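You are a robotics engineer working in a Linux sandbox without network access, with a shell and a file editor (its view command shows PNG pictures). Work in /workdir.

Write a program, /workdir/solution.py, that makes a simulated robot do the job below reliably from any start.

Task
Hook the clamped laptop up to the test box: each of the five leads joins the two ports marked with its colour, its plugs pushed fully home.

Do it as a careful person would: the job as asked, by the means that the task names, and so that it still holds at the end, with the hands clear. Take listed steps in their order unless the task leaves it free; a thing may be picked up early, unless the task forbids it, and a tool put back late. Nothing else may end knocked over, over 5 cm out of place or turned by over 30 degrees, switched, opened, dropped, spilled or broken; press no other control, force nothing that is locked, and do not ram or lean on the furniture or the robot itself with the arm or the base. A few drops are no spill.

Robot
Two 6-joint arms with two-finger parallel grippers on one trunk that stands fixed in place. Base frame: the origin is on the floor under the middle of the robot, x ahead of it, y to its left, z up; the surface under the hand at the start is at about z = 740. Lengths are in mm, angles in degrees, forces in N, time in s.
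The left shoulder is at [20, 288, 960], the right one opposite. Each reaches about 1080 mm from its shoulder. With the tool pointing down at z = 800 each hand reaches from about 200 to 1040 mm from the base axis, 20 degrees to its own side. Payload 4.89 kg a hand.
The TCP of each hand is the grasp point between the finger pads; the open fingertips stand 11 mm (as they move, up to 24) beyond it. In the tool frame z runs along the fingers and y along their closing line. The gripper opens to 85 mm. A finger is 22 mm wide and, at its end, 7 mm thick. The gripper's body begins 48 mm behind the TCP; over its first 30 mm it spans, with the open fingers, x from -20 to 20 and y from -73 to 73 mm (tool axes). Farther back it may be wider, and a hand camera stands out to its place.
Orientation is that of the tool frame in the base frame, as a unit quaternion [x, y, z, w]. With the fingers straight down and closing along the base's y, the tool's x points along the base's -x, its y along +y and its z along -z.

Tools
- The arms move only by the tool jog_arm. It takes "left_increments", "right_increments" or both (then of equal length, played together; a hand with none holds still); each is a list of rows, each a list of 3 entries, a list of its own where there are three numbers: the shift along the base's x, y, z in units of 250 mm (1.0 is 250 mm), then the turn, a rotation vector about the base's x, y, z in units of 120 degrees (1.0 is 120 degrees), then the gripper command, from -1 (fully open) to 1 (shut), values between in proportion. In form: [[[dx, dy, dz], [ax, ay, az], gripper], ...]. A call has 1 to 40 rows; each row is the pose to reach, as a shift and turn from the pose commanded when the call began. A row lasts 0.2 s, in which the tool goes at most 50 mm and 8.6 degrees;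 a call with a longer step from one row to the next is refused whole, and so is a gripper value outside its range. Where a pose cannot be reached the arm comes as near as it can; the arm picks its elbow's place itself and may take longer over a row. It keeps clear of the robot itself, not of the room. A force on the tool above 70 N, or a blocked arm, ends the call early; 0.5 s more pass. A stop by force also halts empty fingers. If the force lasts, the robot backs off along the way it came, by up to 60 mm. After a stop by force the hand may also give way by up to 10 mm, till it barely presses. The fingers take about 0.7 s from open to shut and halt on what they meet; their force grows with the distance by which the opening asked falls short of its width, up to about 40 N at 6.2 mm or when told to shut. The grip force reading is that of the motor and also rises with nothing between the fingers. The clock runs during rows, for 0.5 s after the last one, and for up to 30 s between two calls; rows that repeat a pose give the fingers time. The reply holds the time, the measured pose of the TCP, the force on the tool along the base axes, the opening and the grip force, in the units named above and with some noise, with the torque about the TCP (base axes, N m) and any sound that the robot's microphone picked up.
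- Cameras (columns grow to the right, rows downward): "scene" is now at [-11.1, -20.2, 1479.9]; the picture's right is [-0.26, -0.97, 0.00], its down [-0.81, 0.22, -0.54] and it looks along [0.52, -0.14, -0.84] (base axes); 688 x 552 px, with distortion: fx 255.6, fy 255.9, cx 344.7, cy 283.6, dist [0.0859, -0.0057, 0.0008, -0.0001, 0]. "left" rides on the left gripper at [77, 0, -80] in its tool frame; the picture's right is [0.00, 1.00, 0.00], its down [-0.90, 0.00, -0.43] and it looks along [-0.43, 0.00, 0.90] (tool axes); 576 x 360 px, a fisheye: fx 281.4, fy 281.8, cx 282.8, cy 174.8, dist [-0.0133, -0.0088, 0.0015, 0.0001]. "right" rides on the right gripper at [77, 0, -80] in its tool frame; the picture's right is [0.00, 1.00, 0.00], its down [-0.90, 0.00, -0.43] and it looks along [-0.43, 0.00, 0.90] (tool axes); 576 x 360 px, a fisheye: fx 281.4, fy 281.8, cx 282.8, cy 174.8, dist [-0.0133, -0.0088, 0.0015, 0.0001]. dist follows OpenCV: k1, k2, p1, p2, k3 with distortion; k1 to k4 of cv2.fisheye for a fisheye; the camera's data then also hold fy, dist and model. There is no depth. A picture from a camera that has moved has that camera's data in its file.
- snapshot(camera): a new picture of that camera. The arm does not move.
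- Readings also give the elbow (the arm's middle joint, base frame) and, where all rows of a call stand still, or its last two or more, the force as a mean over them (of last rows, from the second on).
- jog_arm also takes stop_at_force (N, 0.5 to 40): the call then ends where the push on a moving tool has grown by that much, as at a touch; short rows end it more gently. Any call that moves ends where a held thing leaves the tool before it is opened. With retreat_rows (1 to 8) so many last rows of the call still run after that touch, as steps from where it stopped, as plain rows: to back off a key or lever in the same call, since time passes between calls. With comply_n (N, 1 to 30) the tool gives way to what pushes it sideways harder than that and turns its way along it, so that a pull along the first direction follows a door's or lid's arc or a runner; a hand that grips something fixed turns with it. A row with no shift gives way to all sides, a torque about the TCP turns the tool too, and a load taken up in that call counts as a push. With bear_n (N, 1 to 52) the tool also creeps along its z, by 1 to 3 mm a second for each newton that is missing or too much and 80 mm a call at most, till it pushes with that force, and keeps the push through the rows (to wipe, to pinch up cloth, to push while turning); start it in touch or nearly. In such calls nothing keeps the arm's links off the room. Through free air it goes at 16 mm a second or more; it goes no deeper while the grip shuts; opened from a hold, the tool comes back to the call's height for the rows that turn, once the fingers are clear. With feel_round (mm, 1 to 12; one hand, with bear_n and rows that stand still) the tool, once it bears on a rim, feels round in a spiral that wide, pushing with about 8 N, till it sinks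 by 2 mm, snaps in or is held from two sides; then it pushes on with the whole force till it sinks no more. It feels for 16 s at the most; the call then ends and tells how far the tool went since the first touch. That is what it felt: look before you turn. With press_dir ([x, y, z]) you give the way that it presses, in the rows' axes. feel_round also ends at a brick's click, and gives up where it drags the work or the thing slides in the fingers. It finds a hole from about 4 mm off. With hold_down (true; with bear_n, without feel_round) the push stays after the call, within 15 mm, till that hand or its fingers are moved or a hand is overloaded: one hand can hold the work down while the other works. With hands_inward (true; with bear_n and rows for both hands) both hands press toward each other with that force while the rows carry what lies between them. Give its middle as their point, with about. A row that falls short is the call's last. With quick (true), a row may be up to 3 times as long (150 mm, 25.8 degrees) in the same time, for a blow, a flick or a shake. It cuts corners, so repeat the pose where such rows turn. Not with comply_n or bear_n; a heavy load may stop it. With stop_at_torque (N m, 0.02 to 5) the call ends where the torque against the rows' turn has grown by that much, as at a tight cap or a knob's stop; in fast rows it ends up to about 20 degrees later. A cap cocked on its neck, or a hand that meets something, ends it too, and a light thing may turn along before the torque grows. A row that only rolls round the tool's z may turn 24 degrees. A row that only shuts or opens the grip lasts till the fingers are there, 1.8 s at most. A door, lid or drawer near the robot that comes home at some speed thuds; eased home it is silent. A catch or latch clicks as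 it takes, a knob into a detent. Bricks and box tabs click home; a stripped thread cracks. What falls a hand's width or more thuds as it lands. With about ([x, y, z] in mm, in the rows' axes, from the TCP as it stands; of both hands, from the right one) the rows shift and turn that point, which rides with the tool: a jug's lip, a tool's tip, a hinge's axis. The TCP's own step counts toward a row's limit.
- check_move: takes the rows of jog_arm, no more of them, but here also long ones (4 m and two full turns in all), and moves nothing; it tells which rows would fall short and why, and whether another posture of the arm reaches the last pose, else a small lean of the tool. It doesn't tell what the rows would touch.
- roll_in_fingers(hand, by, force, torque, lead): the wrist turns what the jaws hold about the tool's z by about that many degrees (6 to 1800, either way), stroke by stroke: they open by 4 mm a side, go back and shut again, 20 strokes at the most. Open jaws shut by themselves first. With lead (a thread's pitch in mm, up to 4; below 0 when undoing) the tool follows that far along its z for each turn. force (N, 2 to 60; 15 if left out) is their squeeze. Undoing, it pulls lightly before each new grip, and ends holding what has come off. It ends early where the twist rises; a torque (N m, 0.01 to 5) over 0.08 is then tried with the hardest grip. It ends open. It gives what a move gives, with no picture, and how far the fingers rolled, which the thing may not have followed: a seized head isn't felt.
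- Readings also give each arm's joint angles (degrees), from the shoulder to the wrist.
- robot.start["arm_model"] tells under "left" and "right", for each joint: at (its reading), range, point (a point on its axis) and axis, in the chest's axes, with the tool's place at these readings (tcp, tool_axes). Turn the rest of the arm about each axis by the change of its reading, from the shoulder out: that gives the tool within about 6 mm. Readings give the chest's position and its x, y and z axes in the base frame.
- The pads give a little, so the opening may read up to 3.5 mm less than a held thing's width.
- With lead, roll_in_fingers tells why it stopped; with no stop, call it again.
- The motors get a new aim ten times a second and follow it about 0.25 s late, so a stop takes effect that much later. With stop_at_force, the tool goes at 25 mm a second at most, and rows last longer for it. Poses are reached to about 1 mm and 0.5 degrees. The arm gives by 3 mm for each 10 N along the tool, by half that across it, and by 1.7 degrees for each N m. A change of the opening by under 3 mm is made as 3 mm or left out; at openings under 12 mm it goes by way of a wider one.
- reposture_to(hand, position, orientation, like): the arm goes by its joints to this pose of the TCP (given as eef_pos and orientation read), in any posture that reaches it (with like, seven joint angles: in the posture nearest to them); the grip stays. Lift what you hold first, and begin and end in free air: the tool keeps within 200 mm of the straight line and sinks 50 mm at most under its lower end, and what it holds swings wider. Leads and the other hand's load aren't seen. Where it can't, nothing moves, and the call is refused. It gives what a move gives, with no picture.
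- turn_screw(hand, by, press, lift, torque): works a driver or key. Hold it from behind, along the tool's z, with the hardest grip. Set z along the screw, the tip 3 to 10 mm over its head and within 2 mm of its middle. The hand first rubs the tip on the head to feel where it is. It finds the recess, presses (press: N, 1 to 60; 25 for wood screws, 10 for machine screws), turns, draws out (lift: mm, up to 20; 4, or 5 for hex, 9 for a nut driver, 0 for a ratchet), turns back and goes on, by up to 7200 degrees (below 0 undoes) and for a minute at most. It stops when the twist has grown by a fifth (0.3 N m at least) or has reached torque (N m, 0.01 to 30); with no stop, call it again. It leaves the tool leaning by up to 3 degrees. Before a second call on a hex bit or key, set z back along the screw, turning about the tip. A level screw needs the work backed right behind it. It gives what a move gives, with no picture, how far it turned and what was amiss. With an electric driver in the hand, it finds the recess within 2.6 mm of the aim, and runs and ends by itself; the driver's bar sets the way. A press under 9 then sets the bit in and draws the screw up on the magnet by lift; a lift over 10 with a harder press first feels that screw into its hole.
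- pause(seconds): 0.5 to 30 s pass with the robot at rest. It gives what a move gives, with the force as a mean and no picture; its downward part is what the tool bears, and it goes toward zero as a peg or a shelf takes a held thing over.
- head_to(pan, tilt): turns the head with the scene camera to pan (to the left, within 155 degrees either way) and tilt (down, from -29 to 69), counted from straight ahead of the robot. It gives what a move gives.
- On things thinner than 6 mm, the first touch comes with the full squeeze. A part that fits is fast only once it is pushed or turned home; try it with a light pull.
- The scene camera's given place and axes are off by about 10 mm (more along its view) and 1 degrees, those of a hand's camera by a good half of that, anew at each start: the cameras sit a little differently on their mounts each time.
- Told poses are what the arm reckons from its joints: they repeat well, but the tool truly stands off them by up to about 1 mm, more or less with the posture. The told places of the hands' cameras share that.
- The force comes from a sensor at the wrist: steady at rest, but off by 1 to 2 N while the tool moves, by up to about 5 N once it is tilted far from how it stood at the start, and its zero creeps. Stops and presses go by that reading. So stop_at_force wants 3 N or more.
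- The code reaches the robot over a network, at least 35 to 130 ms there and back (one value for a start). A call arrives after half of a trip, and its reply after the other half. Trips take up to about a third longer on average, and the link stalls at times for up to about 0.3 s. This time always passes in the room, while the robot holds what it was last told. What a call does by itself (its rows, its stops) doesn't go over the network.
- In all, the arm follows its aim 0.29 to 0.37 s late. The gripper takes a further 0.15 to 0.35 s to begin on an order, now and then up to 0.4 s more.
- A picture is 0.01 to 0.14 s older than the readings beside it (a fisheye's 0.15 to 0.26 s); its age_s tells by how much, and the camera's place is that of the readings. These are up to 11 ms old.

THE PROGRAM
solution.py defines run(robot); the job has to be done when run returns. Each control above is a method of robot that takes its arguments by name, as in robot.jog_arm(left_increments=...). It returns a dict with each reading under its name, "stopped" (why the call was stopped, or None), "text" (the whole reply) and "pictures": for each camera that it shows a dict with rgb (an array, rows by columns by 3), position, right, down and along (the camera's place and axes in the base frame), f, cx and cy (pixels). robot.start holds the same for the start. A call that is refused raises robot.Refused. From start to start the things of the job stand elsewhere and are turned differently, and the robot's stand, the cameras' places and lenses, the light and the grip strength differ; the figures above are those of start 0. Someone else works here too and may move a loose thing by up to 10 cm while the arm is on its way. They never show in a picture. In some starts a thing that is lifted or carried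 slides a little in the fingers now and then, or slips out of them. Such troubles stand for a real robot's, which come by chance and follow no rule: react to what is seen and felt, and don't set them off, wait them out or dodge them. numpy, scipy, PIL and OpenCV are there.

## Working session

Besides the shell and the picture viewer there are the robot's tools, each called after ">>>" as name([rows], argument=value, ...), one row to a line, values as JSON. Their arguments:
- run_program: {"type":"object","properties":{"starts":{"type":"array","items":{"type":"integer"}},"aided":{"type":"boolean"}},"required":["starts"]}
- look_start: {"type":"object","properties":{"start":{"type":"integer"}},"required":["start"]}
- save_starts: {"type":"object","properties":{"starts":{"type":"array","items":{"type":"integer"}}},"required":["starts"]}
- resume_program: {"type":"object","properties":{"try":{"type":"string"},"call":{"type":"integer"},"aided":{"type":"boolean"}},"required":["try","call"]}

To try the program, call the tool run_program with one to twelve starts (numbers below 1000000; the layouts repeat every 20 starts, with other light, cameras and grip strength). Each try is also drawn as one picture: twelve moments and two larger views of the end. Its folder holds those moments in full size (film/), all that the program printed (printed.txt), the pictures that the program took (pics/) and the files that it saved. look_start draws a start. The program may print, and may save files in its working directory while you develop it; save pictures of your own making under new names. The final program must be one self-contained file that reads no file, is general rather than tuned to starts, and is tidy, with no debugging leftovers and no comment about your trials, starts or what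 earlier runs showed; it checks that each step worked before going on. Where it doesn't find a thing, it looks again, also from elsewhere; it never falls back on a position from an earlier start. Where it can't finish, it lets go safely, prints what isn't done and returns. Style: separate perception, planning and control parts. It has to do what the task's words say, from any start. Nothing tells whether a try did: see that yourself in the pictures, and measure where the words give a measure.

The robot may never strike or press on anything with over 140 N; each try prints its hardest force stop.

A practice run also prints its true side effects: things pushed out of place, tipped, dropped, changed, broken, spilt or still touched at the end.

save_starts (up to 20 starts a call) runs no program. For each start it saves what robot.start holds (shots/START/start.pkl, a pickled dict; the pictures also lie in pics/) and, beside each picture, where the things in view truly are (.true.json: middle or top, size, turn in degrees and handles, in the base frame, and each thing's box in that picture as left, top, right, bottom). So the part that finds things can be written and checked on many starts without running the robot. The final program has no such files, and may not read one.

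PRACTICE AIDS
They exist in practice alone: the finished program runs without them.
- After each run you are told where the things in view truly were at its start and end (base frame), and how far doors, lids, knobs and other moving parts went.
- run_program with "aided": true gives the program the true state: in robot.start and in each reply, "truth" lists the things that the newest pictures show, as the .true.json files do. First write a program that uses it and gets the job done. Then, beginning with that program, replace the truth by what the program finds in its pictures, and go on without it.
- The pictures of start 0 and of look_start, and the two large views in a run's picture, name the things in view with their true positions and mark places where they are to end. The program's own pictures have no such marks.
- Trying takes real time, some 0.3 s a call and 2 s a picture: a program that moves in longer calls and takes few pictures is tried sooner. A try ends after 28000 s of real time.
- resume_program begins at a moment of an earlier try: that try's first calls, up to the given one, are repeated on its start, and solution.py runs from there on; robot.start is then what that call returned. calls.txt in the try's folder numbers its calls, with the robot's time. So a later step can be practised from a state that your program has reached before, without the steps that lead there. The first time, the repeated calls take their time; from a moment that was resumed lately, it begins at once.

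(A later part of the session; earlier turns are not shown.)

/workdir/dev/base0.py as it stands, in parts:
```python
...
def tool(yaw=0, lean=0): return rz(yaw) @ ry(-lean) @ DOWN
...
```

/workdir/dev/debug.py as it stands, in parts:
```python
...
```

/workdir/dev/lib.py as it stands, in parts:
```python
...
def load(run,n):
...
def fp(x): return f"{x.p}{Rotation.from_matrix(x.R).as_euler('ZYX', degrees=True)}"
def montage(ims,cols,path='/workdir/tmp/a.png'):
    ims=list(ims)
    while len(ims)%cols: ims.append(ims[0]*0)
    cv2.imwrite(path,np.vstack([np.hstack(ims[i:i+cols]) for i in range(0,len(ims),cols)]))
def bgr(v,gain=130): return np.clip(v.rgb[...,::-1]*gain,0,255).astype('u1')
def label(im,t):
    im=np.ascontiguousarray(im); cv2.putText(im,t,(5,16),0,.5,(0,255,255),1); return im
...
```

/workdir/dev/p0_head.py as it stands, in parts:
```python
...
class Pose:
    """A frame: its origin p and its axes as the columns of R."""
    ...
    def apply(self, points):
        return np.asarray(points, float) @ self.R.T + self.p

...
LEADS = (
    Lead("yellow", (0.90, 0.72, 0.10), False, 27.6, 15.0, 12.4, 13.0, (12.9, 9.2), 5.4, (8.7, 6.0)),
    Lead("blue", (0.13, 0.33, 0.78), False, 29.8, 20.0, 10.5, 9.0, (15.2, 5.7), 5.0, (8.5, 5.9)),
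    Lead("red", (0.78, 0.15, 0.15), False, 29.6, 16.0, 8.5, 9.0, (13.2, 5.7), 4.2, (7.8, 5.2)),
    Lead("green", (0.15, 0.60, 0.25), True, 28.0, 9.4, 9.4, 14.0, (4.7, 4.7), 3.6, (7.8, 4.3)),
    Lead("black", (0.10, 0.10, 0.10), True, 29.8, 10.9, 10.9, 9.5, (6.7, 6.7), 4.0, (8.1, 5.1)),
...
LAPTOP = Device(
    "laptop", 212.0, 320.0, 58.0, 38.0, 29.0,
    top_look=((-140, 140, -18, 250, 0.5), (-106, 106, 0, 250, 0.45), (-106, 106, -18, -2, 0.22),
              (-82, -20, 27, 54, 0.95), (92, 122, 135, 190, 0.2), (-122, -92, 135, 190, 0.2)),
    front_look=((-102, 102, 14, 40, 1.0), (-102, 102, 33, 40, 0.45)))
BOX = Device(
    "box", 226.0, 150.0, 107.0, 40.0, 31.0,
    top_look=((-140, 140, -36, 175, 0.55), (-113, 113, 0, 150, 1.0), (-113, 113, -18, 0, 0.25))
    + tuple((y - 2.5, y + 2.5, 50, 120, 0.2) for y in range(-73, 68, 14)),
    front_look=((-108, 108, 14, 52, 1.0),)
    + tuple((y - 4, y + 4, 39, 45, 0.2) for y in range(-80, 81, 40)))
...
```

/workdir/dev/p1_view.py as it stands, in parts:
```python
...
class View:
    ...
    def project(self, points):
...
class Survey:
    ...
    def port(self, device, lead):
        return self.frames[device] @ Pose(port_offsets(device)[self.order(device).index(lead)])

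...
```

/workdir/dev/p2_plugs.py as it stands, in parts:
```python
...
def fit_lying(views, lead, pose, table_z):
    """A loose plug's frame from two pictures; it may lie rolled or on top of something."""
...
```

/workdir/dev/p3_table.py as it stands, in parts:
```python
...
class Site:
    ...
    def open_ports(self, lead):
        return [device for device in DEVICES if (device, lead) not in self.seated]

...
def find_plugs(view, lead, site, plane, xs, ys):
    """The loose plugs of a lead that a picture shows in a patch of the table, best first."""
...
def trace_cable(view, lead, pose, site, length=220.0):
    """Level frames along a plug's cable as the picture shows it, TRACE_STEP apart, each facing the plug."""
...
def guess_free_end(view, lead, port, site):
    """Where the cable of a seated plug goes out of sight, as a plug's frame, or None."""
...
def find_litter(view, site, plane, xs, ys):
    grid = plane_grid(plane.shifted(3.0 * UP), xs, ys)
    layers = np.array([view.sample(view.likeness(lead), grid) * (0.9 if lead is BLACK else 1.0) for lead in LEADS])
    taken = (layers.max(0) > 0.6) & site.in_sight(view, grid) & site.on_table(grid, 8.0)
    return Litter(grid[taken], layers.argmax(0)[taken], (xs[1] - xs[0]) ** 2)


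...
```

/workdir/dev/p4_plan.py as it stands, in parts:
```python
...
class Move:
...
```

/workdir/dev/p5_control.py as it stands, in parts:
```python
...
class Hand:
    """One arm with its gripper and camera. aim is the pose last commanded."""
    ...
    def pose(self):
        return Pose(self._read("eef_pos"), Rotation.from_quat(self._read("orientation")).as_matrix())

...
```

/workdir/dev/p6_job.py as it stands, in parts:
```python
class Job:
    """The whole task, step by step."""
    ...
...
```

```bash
    for device in set(DEVICES) - set(site.open_ports(lead)):
        costs += 0.5 * np.maximum(np.linalg.norm(middles - site.survey.port(device, lead).p, axis=1) - SLACK_RADIUS, 0)
    costs[~(site.on_table(outcomes, 45.0) & (site.frame.local(outcomes)[..., 0] < -55.0)).all((0, 2))] = np.inf

    regrasp = floored(Pose(spine[1], tool_axes(pose.heading, GRASP_LEAN)), 30.0, site.table_z).apply(hand_points(30.0))
    carried = np.vstack([tool.apply(hand_points(10.0)), spine]) + TUG_LIFT * UP
    tightest = min(site.clearance(carried) - 0.5, 8.0)
    for k in np.argsort(costs)[:np.isfinite(costs).sum()]:
        if site.clearance(regrasp + shifts[k]) > 15.0 and all(
                site.clearance(carried + share * shifts[k]) > tightest for share in (0.1, 0.25, 0.5, 0.75, 1.0)):
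            return shifts[k], costs[k]
    return None


def tugs_in_order(lead, pose, grasps, litter, site):
    """Yields the grasps with their best shifts, cheapest first. Shifts are planned only as far as needed."""
    planned = []
    for grasp in sorted(grasps, key=lambda grasp: grasp.cost):
        planned.sort(key=lambda tug: tug.cost)
        while planned and planned[0].cost < grasp.cost + 4.0:
            yield planned.pop(0)
        found = best_shift(lead, pose, grasp.tool, litter, site, by_cable=grasp.back > lead.length)
        if found:
            planned.append(replace(grasp, shift=found[0], cost=grasp.cost + found[1]))
    yield from sorted(planned, key=lambda tug: tug.cost)


@dataclass
class Move:
    """A loose plug and the device that it is to go to. One that is not seen is only guessed to lie there."""
    lead: Lead
    pose: Pose
    device: Device
    cost: float
    is_seen: bool = True


def pick_device(site, lead, pose, twin):
    """The device that leaves the lead without a loop: the left one for its left plug."""
    free = site.open_ports(lead)
    if len(free) == 1:
        return free[0]
    is_left = pose.local(twin.p)[1] < 0 if twin else site.frame.local(pose.p)[1] > 0
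    return LAPTOP if is_left else BOX


def rank_moves(view, site, lead, fits, litter):
    """Costs for a lead's loose plugs: begun leads go first, then those near the ports, free plugs before others."""
    depths = [-site.frame.local(body_middle(lead, fit.pose))[0] for fit in fits]
    moves = []
    for fit, depth in zip(fits, depths):
        grasps = firm_grasps(lead, fit.pose, litter.without(view, lead, fit.pose, []), site)
        twin = next((other.pose for other in fits if other is not fit), None)
        cost = 25.0 * len(site.open_ports(lead)) + 0.1 * min(depths) + 0.03 * depth
        cost += min(0.15 * grasps[0].cost, 8.0) if grasps else 8.0
        cost += 200.0 * max(SURE_SUPPORT + 0.05 - fit.support, 0.0)
        moves.append(Move(lead, fit.pose, pick_device(site, lead, fit.pose, twin), cost))
    return moves


'''+s[b:]
s=s.replace('''    ahead = held.R[:, 0] * [1, 0, 1] / np.linalg.norm(held.R[::2, 0])
''','''    ahead = unit(held.R[:, 0] * [1, 0, 1])
''').replace('''    up = np.cross(ahead, [0.0, 1.0, 0.0])
    up /= np.linalg.norm(up)
''','''    up = unit(np.cross(ahead, [0.0, 1.0, 0.0]))
''')
open(p,'w').write(s)

p='dev/p5_control.py'; s=open(p).read()
s=s.replace('''            self.aim = self.pose
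            raise Setback(f"the {self.side} hand fell short")
        if rest >= 2:
            self.aim = self.aim.nudged(0.4 * miss)
''','''            raise Setback(f"the {self.side} hand fell short")
        if rest >= 2:
            self.aim = self.aim.nudged(0.4 * miss)
''')
s=s.replace("def glide(self, *goals, rest=3, exact=True, **options):","def glide(self, *goals, rest=3, **options):").replace("if exact and rest and (","if rest and (")
open(p,'w').write(s)
P
cat > dev/p6_job.py <<'P'
class Job:
    """The whole task, step by step."""

    def __init__(self, robot):
        self.robot = robot
        self.hands = [Hand(robot, "left"), Hand(robot, "right")]
        self.active = None
        self.site = None
        self.litter = None
        self.middle = np.array([600.0, 0.0, NOMINAL_TABLE_Z])
        self.tried, self.unseen, self.misgripped = Places(), Places(), Places()
        self.tugs, self.turnovers = dict.fromkeys(LEADS, 0), dict.fromkeys(LEADS, 0)
        self.not_home = set()

    # ---- Getting about ----

    def route(self, hand, goal):
        return hand.route(goal, self.middle[2] + TRAVEL_HEIGHT)

    def park(self, hand):
        place = [480.0, self.middle[1] / 2 + hand.sign * 490.0, self.middle[2] + 290.0]
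        hand.glide(*self.route(hand, Pose(place, FINGERS_DOWN)), opening=FULL_OPENING, rest=0)

    def use(self, hand):
        if self.active not in (None, hand):
            self.park(self.active)
        self.active = hand

    def look_from(self, hand, tools):
        """A picture from the first of the tool poses that the arm can take."""
        self.use(hand)
        tool = next((tool for tool in tools if hand.reaches(*self.route(hand, tool))), None)
        if tool is None:
            raise Setback(f"the {hand.side} hand cannot get to its viewpoint")
        hand.glide(*self.route(hand, tool), opening=FULL_OPENING)
        return hand.look()

    def look_down(self, hand, target, distance, lean=-CAMERA_TILT):
        tilts = ((0.0, lean), (-30.0 * hand.sign, lean), (0.0, lean + 15.0), (0.0, lean + 30.0))
        return self.look_from(hand, (viewpoint(self.site.blocks, target, distance, tool_axes(*tilt)) for tilt in tilts))

    # ---- Finding the ports ----

    def find_devices(self):
        for hand in self.hands:
            self.park(hand)
        for pan, tilt in ((0, 52), (-15, 58), (15, 58), (0, 40)):
            self.robot.head_to(pan=pan, tilt=tilt)
            view = View(self.robot.snapshot(camera="scene")["pictures"]["scene"])
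            frames = {device: find_device(view, device) for device in DEVICES}
            if all(frames.values()):
                middle = Pose((frames[LAPTOP].p + frames[BOX].p) / 2, frames[BOX].R)
                self.middle = middle.p - PORT_HEIGHT * UP
                return frames, find_table_edge(view, middle)
        raise Setback("the laptop and the box were not both found")

    def survey_ports(self, hand, frames, is_rough):
        """Looks at each row of ports from several sides, keeping well clear while its place is rough."""
        self.use(hand)
        survey = hand.survey = Survey(frames)
        for device in DEVICES:
            for distance, heading, lean, roll in SURVEY_VIEWS:
                if survey.seen(device) < 4:
                    frame = survey.frames[device]
                    blocks = [block for other in DEVICES for block in device_blocks(other, survey.frames[other])]
                    margin = 65.0 if is_rough and not survey.sightings else 18.0 if survey.seen(device) > 1 else 30.0
                    tool = viewpoint(blocks, frame.p, distance, tool_axes(frame.heading + heading, lean, roll), margin)
                    path = [tool] if survey.seen(device) else self.route(hand, tool)
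                    if hand.reaches(*path):
                        hand.glide(*path)
                        survey.add(hand.look(), device)
            if survey.seen(device) < 3:
                raise Setback(f"the ports of the {device.name} were not made out")

    def prepare(self):
        frames, edge = self.find_devices()
        left, right = self.hands
        self.survey_ports(right, frames, is_rough=True)
        self.survey_ports(left, right.survey.frames, is_rough=False)
        self.middle = np.mean([frame.p for frame in left.survey.frames.values()], 0) - PORT_HEIGHT * UP
        self.site = Site(left.survey, edge)

    # ---- Choosing a plug ----

    def choose(self):
        """Looks over the table, from more places if a plug is missing, and picks the next plug."""
        site = self.site
        xs, ys = np.arange(-420.0, 150.0, 2.0), np.arange(-560.0, 560.0, 2.0)
        missing = [lead for lead in LEADS if site.open_ports(lead)]
        views, moves = [], []
        for x, y in OVERVIEW_PLACES:
            views.append(self.look_down(self.active, site.frame.apply([x, y, 0]), 385.0))
            litter = find_litter(views[-1], site, site.frame, xs, ys)
            self.litter = litter if len(views) == 1 else self.litter
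            for lead in list(missing):
                fits = [Fit(fit.pose, fit.support - 0.15 * self.unseen.count(lead, fit.pose))
                        for fit in find_plugs(views[-1], lead, site, site.frame, xs, ys)]
                fits = sorted(fits, key=lambda fit: -fit.support)[:len(site.open_ports(lead))]
                moves += rank_moves(views[-1], site, lead, fits, litter)
                if fits and fits[0].support > SURE_SUPPORT:
                    missing.remove(lead)
            if not missing:
                break
        for lead, device in product(missing, DEVICES):
            if (device, lead) in site.seated:
                pose = guess_free_end(views[0], lead, site.survey.port(device, lead), site)
                moves += [Move(lead, pose, site.open_ports(lead)[0], 70.0, is_seen=False)] if pose else []
        return min(moves, key=lambda move: move.cost + 3.0 * self.tried.count(move.lead, move.pose) ** 2, default=None)

    def path_to_port(self, hand, move, tool):
        """The way of a hand that takes a plug with that tool pose and carries it to its port."""
        held = squared_hold(tool.inverse() @ move.pose)
        inserted = insertion_pose(move.lead, hand.survey.port(move.device, move.lead), held, move.lead.tip_length + 8.0)
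        return [*self.route(hand, tool), tool.shifted(CARRY_HEIGHT * UP), inserted]

    def hand_for(self, move):
        """The hand whose wrist suits the plug's heading, unless the other one reaches better."""
        heading, side = move.pose.heading, self.site.frame.local(move.pose.p)[1]
        liking = side / 450.0 - np.sin(np.radians(heading))
        hands = sorted(self.hands, key=lambda hand: -hand.sign * liking)
        if self.tried.count(move.lead, move.pose) % 4 > 1:
            hands.reverse()
        axes = tool_axes(heading, GRASP_LEAN)
        tool = floored(Pose(body_middle(move.lead, move.pose), axes), 30.0, self.site.table_z)
        for to_port, hand in product((True, False), hands):
            self.use(hand)
            if hand.reaches(*(self.path_to_port(hand, move, tool) if to_port else self.route(hand, tool))):
                return hand
        return hands[0]

    # ---- Taking it ----

    def examine(self, hand, move):
        """A close look at the plug. Returns the picture and the move as that picture has it."""
        lead, pose = move.lead, move.pose
        span = np.arange(-130.0, 130.0, 2.0)
        misses = self.unseen.count(lead, pose)
        for _ in range(3):
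            view = self.look_from(hand, close_viewpoints(self.site, lead, pose)[2 * misses % 8:])
            fits = find_plugs(view, lead, self.site, Pose([*pose.p[:2], self.site.table_z]), span, span)
            fit = min(fits, key=lambda fit: np.linalg.norm(fit.pose.p - pose.p) - 150.0 * fit.support, default=None)
            if fit is None:
                break
            if np.linalg.norm(fit.pose.p - pose.p) < 30.0:
                return view, replace(move, pose=fit.pose, is_seen=True)
            if fit.support < SURE_SUPPORT:
                break
            pose = fit.pose
        self.unseen.add(lead, move.pose)
        if move.is_seen and not misses:
            raise Setback(f"the {lead.name} plug is not where it was seen")
        return view, replace(move, pose=pose, is_seen=False)

    def pick_grasp(self, hand, move, view):
        """The cheapest grasp that the arm can reach. A tug gets dearer with each one made."""
        site, lead, pose = self.site, move.lead, move.pose
        trace = trace_cable(view, lead, pose, site)
        self.litter = self.litter.apart_from(lead, pose, trace)
        litter = find_litter(view, site, pose.levelled(site.table_z), np.arange(-220.0, 30.0), np.arange(-160.0, 160.0))
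        litter = litter.without(view, lead, pose, trace)
        firm = next((grasp for grasp in firm_grasps(lead, pose, litter, site)
                     if move.is_seen and hand.reaches(*self.path_to_port(hand, move, grasp.tool))), None)
        misgrips = self.misgripped.count(lead, pose)
        margin = firm.cost + 30.0 * misgrips - TUG_COST * (1 + self.tugs[lead]) if firm else np.inf
        loose = [grasp for grasp in loose_grasps(lead, pose, trace, litter, site, move.is_seen and misgrips < 2)
                 if grasp.cost < margin] if margin > 0 else []
        for tug in islice(tugs_in_order(lead, pose, loose, self.litter, site), max(misgrips - 2, 0), None):
            end = tug.tool.shifted(tug.shift)
            if hand.reaches(*self.route(hand, tug.tool), end.shifted(TUG_LIFT * UP), end):
                return tug
        if firm is None:
            raise Setback(f"the {lead.name} plug cannot be grasped where it lies")
        return firm

    def hover_over(self, hand, grasp, opening):
        above = grasp.tool.shifted(45.0 * UP)
        hand.glide(*hand.route(above, min(hand.aim.p[2], self.site.table_z + TRAVEL_HEIGHT)), opening=opening)

    def pinch(self, hand, tool, opening, leeway, overshoot=2.5):
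        """Comes down to a touch and shuts the fingers, unless they stop more than leeway too high."""
        hand.move(tool.shifted(40.0 * UP), tool.shifted(-overshoot * UP), opening=opening, step=4.0, stop_at_force=4.0)
        if hand.pose.p[2] - tool.p[2] > leeway:
            return False
        hand.set_grip(0.0)
        return hand.opening > 1.5

    def take(self, hand, move, view, grasp):
        """Pinches the plug by its flanks. Returns its frame in the tool, and its roll as it lay."""
        lead, table_z = move.lead, self.site.table_z
        self.hover_over(hand, grasp, grasp.opening + 14.0)
        fit = fit_lying([view, hand.look()], lead, move.pose, table_z)
        if fit.support < 0.45:
            self.misgripped.add(lead, move.pose)
            raise Setback(f"the {lead.name} plug does not lie as it seemed to")
        tool = fit.pose.unrolled() @ move.pose.unrolled().inverse() @ grasp.tool
        is_piled = tool.p[2] > grasp.tool.p[2] + 3.5
        if not self.pinch(hand, tool, grasp.opening, lead.height / 2 - 1.5, 0.5 if is_piled else 2.5) or not (
                lead.height - 1.5 < hand.opening < np.hypot(lead.width, lead.height * (not lead.is_round)) + 1.0):
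            self.misgripped.add(lead, move.pose)
            raise Setback(f"the fingers did not close on the {lead.name} plug")
        return squared_hold(hand.pose.inverse() @ fit.pose), plug_roll(lead, fit.pose)

    def tug(self, hand, move, grasp):
        """Drags a plug that cannot be grasped firmly where it lies to a free spot."""
        self.hover_over(hand, grasp, grasp.opening)
        if not self.pinch(hand, grasp.tool, grasp.opening, 25.0):
            self.misgripped.add(move.lead, move.pose)
            raise Setback(f"the fingers missed the {move.lead.name} lead")
        self.tugs[move.lead] += 1
        self.set_down(hand, Pose(grasp.tool.p + grasp.shift, hand.aim.R), TUG_LIFT)

    def set_down(self, hand, tool, lift):
        """Takes what is held to a tool pose on the table, at a height of lift, and lets go of it."""
        start = hand.aim.shifted(max(tool.p[2] + lift - hand.aim.p[2], 0.0) * UP)
        hand.move(start, tool.shifted(lift * UP), step=5.0, angle=4.0, stop_at_force=10.0)
        hand.move(hand.aim.shifted((tool.p[2] + 1.5 - hand.aim.p[2]) * UP), step=5.0, stop_at_force=5.0)
        hand.set_grip(hand.opening + 10.0)
        hand.move(hand.aim.shifted(-25.0 * hand.aim.R[:, 2] + 25.0 * UP), step=15.0)

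    def lay_aside(self, hand, lead, held, roll=0.0):
        """Lays a plug that sits badly in the fingers on a free spot, rolled over by roll, to be picked up afresh."""
        site = self.site
        plug = hand.aim @ held
        middle = site.frame.local(body_middle(lead, plug))
        x, y, _ = site.frame.apply([min(middle[0], -110.0), middle[1], 0])
        lying = lying_pose(lead, x, y, plug.heading, site.table_z, roll)
        tool = lying @ held.inverse()
        tool = tool.shifted(max(site.table_z - tool.apply(hand_points(lead.width + 10.0))[:, 2].min(), 0.0) * UP)
        shift, _ = best_shift(lead, lying, tool, self.litter, site, distances=(1, 35, 70, 105, 140)) or (0.0, 0.0)
        self.set_down(hand, tool.shifted(shift), max(hand.aim.p[2] - tool.p[2], TUG_LIFT))

    def righting_roll(self, hand, lead, roll):
        """By how much to roll a plug that is not held by its flanks, so that it falls flat when let go."""
        if lead.is_round or hand.opening > (lead.width + lead.height) / 2:
            return -0.5 * np.clip(roll, -60.0, 60.0)
        self.turnovers[lead] += 1
        return np.copysign(50.0, roll) * (1 if self.turnovers[lead] % 2 else -1)

    # ---- Plugging it in ----

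    def bring(self, hand, lead, device, held):
        """Carries the plug to its port. Returns its frame in the tool by then, or None if that won't do."""
        site, port = self.site, hand.survey.port(device, lead)
        hover = insertion_pose(lead, port, held, -35.0, (0.0, CARRY_HEIGHT - PORT_HEIGHT))
        room = min(-75.0 - site.frame.local((hand.aim @ held).p)[0], 0.0)
        clear = hand.aim.shifted(12.0 * UP + room * port.R[:, 0])
        lifted = clear.shifted((hover.p[2] - clear.p[2]) * UP)
        hand.glide(hand.aim.shifted(12.0 * UP), clear, lifted, step=15.0, rest=0)
        hand.glide(hover, insertion_pose(lead, port, held, -14.0), step=24.0, angle=5.5)
        view = hand.look()
        if hand.opening < lead.height - 1.5:
            raise Setback(f"the {lead.name} plug has slipped out")
        fit = find_held(view, lead, view.tool @ held)
        held = upright_hold(lead, view.tool.inverse() @ fit.pose)
        inserted = insertion_pose(lead, port, held, lead.tip_length).apply(hand_points(lead.width))
        return held if fit.support > 0.55 and holds_flanks(lead, hand.opening) and site.clearance(inserted) > 0 else None

    def push(self, hand, port, deepest):
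        """Pushes toward the port in short steps. Returns "home", "blocked" at the rim or "stuck" inside."""
        start, idle, ahead = hand.aim, hand.force, port.R[:, 0]
        asked, gone, touch, outcome = 2.5, 0.0, None, None
        while outcome is None:
            asked += 3.0
            hand.move(start.shifted(asked * ahead), step=1.5, rest=2)
            last, gone, force = gone, (hand.pose.p - start.p) @ ahead, (idle - hand.force) @ ahead
            if touch is None and force > 3.0:
                touch = gone
            if hand.heard_snap:
                hand.move(start.shifted((asked + 2.0) * ahead), step=1.0, rest=1)
                outcome = "home"
            elif force > 13.0 and gone - last < 0.45 and gone - touch < 0.9 and gone < deepest - 4.0:
                outcome = "blocked"
            elif force > MAX_PUSH or gone > deepest + 3.0 or hand.reading["stopped"]:
                outcome = "stuck"
        hand.move(start.shifted(((hand.pose.p - start.p) @ ahead + 0.3) * ahead), step=4.0)
        return outcome

    def release_at(self, hand, lead, port):
        """Lets go of a plug in its port. Returns the gap that is left, or None if it fell out."""
        hand.set_grip(lead.width + 9.0)
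        hand.glide(hand.aim.shifted(42.0 * UP - 6.0 * port.R[:, 0]), step=14.0)
        return seated_gap(hand.look(), lead, port)

    def press_home(self, hand, lead, port, gap):
        """Shuts the fingers behind the body of a plug that is part way in, and pushes on its back."""
        plug = port @ Pose([-gap, 0, 0])
        behind = plug.apply([-lead.length - PAD_HALF_WIDTH - 2.5, 0, finger_reach(10.0) - 7.0])
        tool = Pose(behind, tool_axes(port.heading, 0.0))
        hand.glide(*hand.route(tool, tool.p[2] + 45.0), opening=lead.width + 9.0, step=15.0)
        hand.set_grip(0.0)
        outcome = self.push(hand, port, gap + 3.0)
        return outcome, self.release_at(hand, lead, port)

    def record(self, device, lead, outcome, gap):
        """Notes whether a port holds its plug, and whether that is home."""
        self.site.seated.discard((device, lead))
        self.not_home.discard((device, lead))
        if gap is None and outcome != "home":
            raise Setback(f"the {lead.name} plug is not in the {device.name}")
        self.site.seated.add((device, lead))
        if outcome != "home" and gap > HOME_GAP:
            self.not_home.add((device, lead))

    def plug_in(self, hand, lead, device, held):
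        """Feels the held plug into its port and lets go. Returns False if it did not enter."""
        port = hand.survey.port(device, lead)
        for shift in ENTRY_SHIFTS:
            hand.glide(insertion_pose(lead, port, held, -3.0, shift), step=6.0, angle=2.0, rest=2)
            outcome = self.push(hand, port, lead.tip_length + 3.0)
            if outcome != "blocked":
                gap = self.release_at(hand, lead, port)
                if gap is not None and (outcome != "home" or gap > HOME_GAP):
                    outcome, gap = self.press_home(hand, lead, port, max(gap, 0.0))
                self.record(device, lead, outcome, gap)
                return True
        hand.move(insertion_pose(lead, port, held, -25.0, (0, 25.0)), step=10.0)
        return False

    def connect(self, move):
        """One turn at a plug: it ends in its port, or lying where it is easier to take."""
        lead, hand = move.lead, self.hand_for(move)
        self.tried.add(lead, move.pose)
        view, move = self.examine(hand, move)
        grasp = self.pick_grasp(hand, move, view)
        if grasp.shift is not None:
            return self.tug(hand, move, grasp)
        taken, roll = self.take(hand, move, view, grasp)
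        if abs(roll) > 30.0 or not holds_flanks(lead, hand.opening):
            return self.lay_aside(hand, lead, taken, self.righting_roll(hand, lead, roll))
        held = self.bring(hand, lead, move.device, taken)
        if held is None or not self.plug_in(hand, lead, move.device, held):
            self.lay_aside(hand, lead, taken)

    # ---- Checking and ending ----

    def inspect(self):
        """Looks at every port; doubtful ones get a closer look, and their plugs another push."""
        for device, hand in sorted(zip(DEVICES, self.hands), key=lambda pair: pair[1] is not self.active):
            view = self.look_down(hand, hand.survey.frames[device].apply([-20.0, 0, 0]), 170.0, lean=-15.0)
            for lead in LEADS:
                port = hand.survey.port(device, lead)
                gap, is_seated = seated_gap(view, lead, port), (device, lead) in self.site.seated
                if is_seated != (gap is not None) or (is_seated and gap > HOME_GAP) or (device, lead) in self.not_home:
                    outcome, gap = None, seated_gap(self.look_down(hand, port.apply([-20.0, 0, 0]), 135.0, 0.0), lead, port)
                    if gap is not None and gap > HOME_GAP:
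                        outcome, gap = self.press_home(hand, lead, port, gap)
                    self.record(device, lead, outcome, gap)

    def let_go(self, hand):
        """Opens the fingers, low over the table if they carry something, and lifts the hand clear."""
        if hand.asked == 0.0:
            depth = -self.site.frame.local(hand.aim.p)[0]
            if hand.opening > 1.5 and hand.aim.p[2] > self.site.table_z + 45.0:
                tool = hand.aim.shifted(min(depth - 110.0, 0.0) * self.site.frame.R[:, 0])
                lift = tool.p[2] - self.site.table_z - 27.0
                self.set_down(hand, tool.shifted(-lift * UP), lift)
            else:
                hand.set_grip(hand.opening + 10.0)
        hand.move(hand.aim.shifted(max(self.middle[2] + TRAVEL_HEIGHT - hand.aim.p[2], 0.0) * UP), step=25.0, rest=2)

    def unfinished(self):
        done = self.site.seated - self.not_home if self.site else set()
        return [(device, lead) for device, lead in product(DEVICES, LEADS) if (device, lead) not in done]

    def work(self):
        for _ in range(MAX_TURNS):
            try:
                if self.site is None:
                    self.prepare()
                move = self.choose() if len(self.site.seated) < 2 * len(LEADS) else None
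                if move:
                    self.connect(move)
                    continue
                self.inspect()
                if not self.unfinished():
                    break
            except (Setback, self.robot.Refused) as setback:
                print("Trying again:", setback)
                if self.active:
                    self.let_go(self.active)

    def finish(self):
        if self.active:
            self.let_go(self.active)
            self.park(self.active)
        for device, lead in self.unfinished():
            print(f"Not done: the {lead.name} plug is not home in the {device.name}.")
        if not self.unfinished():
            print("All five leads are plugged in.")


def run(robot):
    job = Job(robot)
    try:
        job.work()
    finally:
        job.finish()
P
python - <<'P'
p='/workdir/dev/p4_plan.py'; s=open(p).read()
s=s.replace('''def squared_hold(held):''','''class Places:
    """A tally of things that happened to plugs, by where each lay."""

    def __init__(self):
        self.entries = []

    def add(self, lead, pose):
        self.entries.append((lead, body_middle(lead, pose)))

    def count(self, lead, pose):
        return sum(other is lead and np.linalg.norm(place - body_middle(lead, pose)) < 15.0
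                   for other, place in self.entries)


def holds_flanks(lead, opening):
    """Whether the fingers' opening fits a plug that sits square between them."""
    return -1.3 < opening - lead.width < 0.9


def squared_hold(held):''')
open(p,'w').write(s)
p='/workdir/dev/p0_head.py'; s=open(p).read()
s=s.replace("from itertools import product","from itertools import islice, product")
open(p,'w').write(s)
p='/workdir/dev/debug.py'; s=open(p).read()
s=s.replace("_N = [0];","_LOG = open('log.txt', 'w', buffering=1); _print = print\ndef print(*a): _print(*a, file=_LOG)\n_N = [0];")
s=s.replace("if k == 'check_move' and 'short' in r['text']: print('      check:', r['text'][:220])","if k == 'check_move' and 'short' in r['text']: print('      check:', r['text'][:130])")
s=s.replace("""print('   ranks', _f(a[0]), ' '.join(f'{m.lead.name}({m.pose.p[0]:.0f},{m.pose.p[1]:.0f},{m.pose.heading:.0f})={m.cost:.0f}' for m in r))""","""print('      ranks', _f(a[0]), a[2].name, ' '.join(f'({m.pose.p[0]:.0f},{m.pose.p[1]:.0f},{m.pose.heading:.0f}) {f.support:.2f}={m.cost:.0f}' for m, f in zip(r, a[3])))""")
s=s.replace("""        if _RESUME:
            _restore(job, _RESUME); job.work()
        else: job.run()
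    except Exception: print(_tb.format_exc())
    print('sim time',""","""        if _RESUME: _restore(job, _RESUME)
        job.work()
    except Exception: print(_tb.format_exc()); _print('CRASH')
    _print('left:', _f(job.unfinished()), 'turns', len(job.tried.entries), 'tugs', sum(job.tugs.values()))
    print('sim time',""")
s=s.replace("job.look_down(job.active, job.site.frame.apply([-85, 0, 0]), 385.0, [0.0]); job.park(job.active)","job.look_down(job.active, job.site.frame.apply([-85, 0, 0]), 385.0); job.finish()")
open(p,'w').write(s)
open('/workdir/dev/hooks.py','w').write('''_VERBOSE = ('pinch', 'push', 'set_down', 'bring')
for _n in ('seated_gap', 'fit_lying', 'guess_free_end'): _wrap(globals(), _n)
for _n in ('survey_ports', 'choose', 'hand_for', 'examine', 'pick_grasp', 'pinch', 'take', 'tug', 'set_down', 'lay_aside', 'bring', 'push', 'press_home', 'plug_in', 'let_go', 'inspect'):
    _wrap(Job, _n, args=_n not in ('push', 'hand_for', 'examine', 'pick_grasp', 'pinch', 'take', 'tug'))
_fh = find_held
def find_held(view, lead, expected):
    a = fit_plug([view], lead, expected, HELD_SPREAD, reach=4.0); r = _fh(view, lead, expected)
    print('   held', _f(view), 'steady', expected.offset_to(a.pose), round(a.support, 2), *(['SLID', expected.offset_to(r.pose), round(r.support, 2)] if r.support != a.support else []))
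    return r
_prep = Job.prepare
def _prep2(s):
    _prep(s)
    for h in s.hands: print(h.side, 'mount', h.survey.mount.round(2).tolist(), [_f(f) for f in h.survey.frames.values()], 'err', round(h.survey.error, 2), [''.join(l.name[0] if l is not BLACK else 'k' for l in h.survey.order(d)) for d in DEVICES], 'edge', s.site.edge)
Job.prepare = _prep2
''')
P
./build.sh; python -m pyflakes solution.py 2>/dev/null | head; python tmp/t9.py runs/011_start1 | cut -c1-200 | grep -c 'FALSE black 0.[678]'
```

```text
1737 solution.py
6
```

```bash
cd /workdir && cat > tmp/t10.py <<'P'
# t10.py run overview:examine:lead ...   offline grasp / tug planning
import sys; sys.path.insert(0,'/workdir/dev')
from lib import *
import time
class FH:
    def __init__(s,v): s.survey=v.survey; s.aim=v.tool; s.sign=1
    def reaches(s,*a): return True
    route=Hand.route
class R: start=None
ims=[]
for a in sys.argv[1:]:
    run,o,e,name=a.split(':'); run='runs/'+run; vo,ve=load(run,int(o)),load(run,int(e)); lead=LN[name]; site=ve.site
    j=Job.__new__(Job); j.site=site; j.middle=site.frame.p; j.tried,j.unseen,j.misgripped=Places(),Places(),Places(); j.tugs=dict.fromkeys(LEADS,0)
    xs, ys = np.arange(-420.0, 150.0, 2.0), np.arange(-560.0, 560.0, 2.0)
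    j.litter=find_litter(vo,site,site.frame,xs,ys)
    c=ve.pose.p+ve.pose.R[:,2]*(745-ve.pose.p[2])/ve.pose.R[2,2]; span=np.arange(-130.,130,2)
    fits=find_plugs(ve,lead,site,Pose([*c[:2],site.table_z]),span,span); seen=bool(fits)
    if not fits: fits=find_plugs(vo,lead,site,site.frame,xs,ys)
    f=min(fits,key=lambda f:np.linalg.norm(f.pose.p-c)-150*f.support)
    t=time.time()
    try: g=j.pick_grasp(FH(ve),Move(lead,f.pose,site.open_ports(lead)[0],0,seen),ve)
    except Setback as s: print(a,s); continue
    print(a,seen,round(f.support,2),'back',g.back,'cost',round(g.cost,1),'shift',g.shift,'t',round(time.time()-t,1))
    for v in (vo,ve):
        im=np.ascontiguousarray(bgr(v)); P=lambda p:tuple(np.round(v.project(p)).astype(int))
        for fr in trace_cable(ve,lead,f.pose,site): cv2.circle(im,P(fr.p),1,(255,255,255),-1)
        tip=g.tool.apply([0,0,22]); 
        for s in(-1,1): cv2.line(im,P(g.tool.apply([-11,s*(g.opening/2+3),22])),P(g.tool.apply([11,s*(g.opening/2+3),22])),(255,0,255),2)
        if g.shift is not None:
            cv2.arrowedLine(im,P(tip),P(tip+g.shift),(0,255,255),1,tipLength=.1)
            cv2.line(im,P(f.pose.p+g.shift),P(f.pose.apply([-30,0,0])+g.shift),(255,255,0),3)
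        ims.append(label(im[::-1,::-1],a))
montage(ims,4)
P
python tmp/t10.py 011_start0:16:17:yellow 011_start0:26:27:yellow 011_start0:75:76:blue 011_start0:82:83:blue 011_start1:16:17:yellow 011_start1:72:73:black 011_start1:63:64:red 011_start1:18:19:blue
python - <<'P'
import sys; sys.path.insert(0,'/workdir/dev')
from lib import *
import time
for run,a,b,name in (('011_start1',34,35,'blue'),('011_start0',19,20,'yellow'),('011_start0',31,32,'yellow'),('011_start1',73,74,'black')):
    va,vb=load('runs/'+run,a),load('runs/'+run,b); lead=LN[name]; site=va.site
    c=va.pose.p+va.pose.R[:,2]*(745-va.pose.p[2])/va.pose.R[2,2]; span=np.arange(-130.,130,2)
    fits=find_plugs(va,lead,site,Pose([*c[:2],site.table_z]),span,span); f=min(fits,key=lambda f:np.linalg.norm(f.pose.p-c)-150*f.support)
    t=time.time(); g=fit_lying([va,vb],lead,f.pose,site.table_z); print(run,a,fp(f.pose),round(f.support,2),'->',fp(g.pose),round(g.support,2),round(time.time()-t,1))
    print([ (t['centre'],t.get('yaw'),t.get('tilt')) for t in vb.d['truth'] if t['name'].startswith(name) and 'plug' in t['name']])
for run,i,name,d in (('011_start0',82,'blue',LAPTOP),('011_start1',72,'black',BOX),('011_start1',72,'blue',LAPTOP)):
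    v=load('runs/'+run,i); g=guess_free_end(v,LN[name],v.site.survey.port(d,LN[name]),v.site); print(run,i,name,g and fp(g))
P
```

```text
011_start0:16:17:yellow True 0.98 back 16.0 cost 17.2 shift [-47.5  -82.27   0.  ] t 0.4
011_start0:26:27:yellow True 0.94 back 15.5 cost 2.2 shift None t 0.2
011_start0:75:76:blue True 0.87 back 10.0 cost 379.7 shift [-120.    0.    0.] t 0.6
011_start0:82:83:blue True 0.54 back 167.8 cost 44.6 shift [-145.55 -122.13    0.  ] t 0.6
011_start1:16:17:yellow True 0.99 back 117.6 cost 67.8 shift [-178.54   64.98    0.  ] t 0.4
011_start1:72:73:black True 0.73 back 18.0 cost 12.3 shift None t 0.2
011_start1:63:64:red True 0.85 back 95.6 cost 26.6 shift [-60.   103.92   0.  ] t 0.4
011_start1:18:19:blue True 0.98 back 16.0 cost 18.1 shift [-72.77  61.06   0.  ] t 0.3
011_start1 34 [577.75 244.51 745.54][5.72 0.69 0.89] 0.71 -> [576.07 245.26 751.36][ 6.7   4.26 63.33] 0.96 0.7
[([639.0, 225.0, 782.0], 90.0, 90), ([561.0, 244.0, 753.0], 88.0, 85)]
011_start0 19 [468.13 -32.72 746.02][-113.02    0.04   -0.01] 0.74 -> [467.79 -30.71 759.16][-113.13    0.27   -0.2 ] 0.59 0.7
[([473.0, -20.0, 760.0], 157.0, 96), ([468.0, -26.0, 746.0], 171.0, 90)]
011_start0 31 [466.75  67.46 746.18][-139.46    0.78    0.35] 0.92 -> [467.17  67.67 751.59][-139.2    -2.26    1.73] 0.89 0.1
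[([477.0, 75.0, 751.0], 130.0, 95), ([467.0, -7.0, 747.0], 171.0, 90)]
011_start1 73 [454.15 108.05 745.41][72.37 -0.61  0.11] 0.73 -> [454.25 108.69 746.65][72.44 -3.03  2.41] 0.82 0.1
[([640.0, -30.0, 782.0], -90.0, 90), ([450.0, 95.0, 746.0], -18.0, 90)]
011_start0 82 blue [ 570.24 -151.44  745.04][42.52  0.    0.  ]
011_start1 72 black [465.48 129.47 745.66][69.11  0.    0.  ]
011_start1 72 blue None
```

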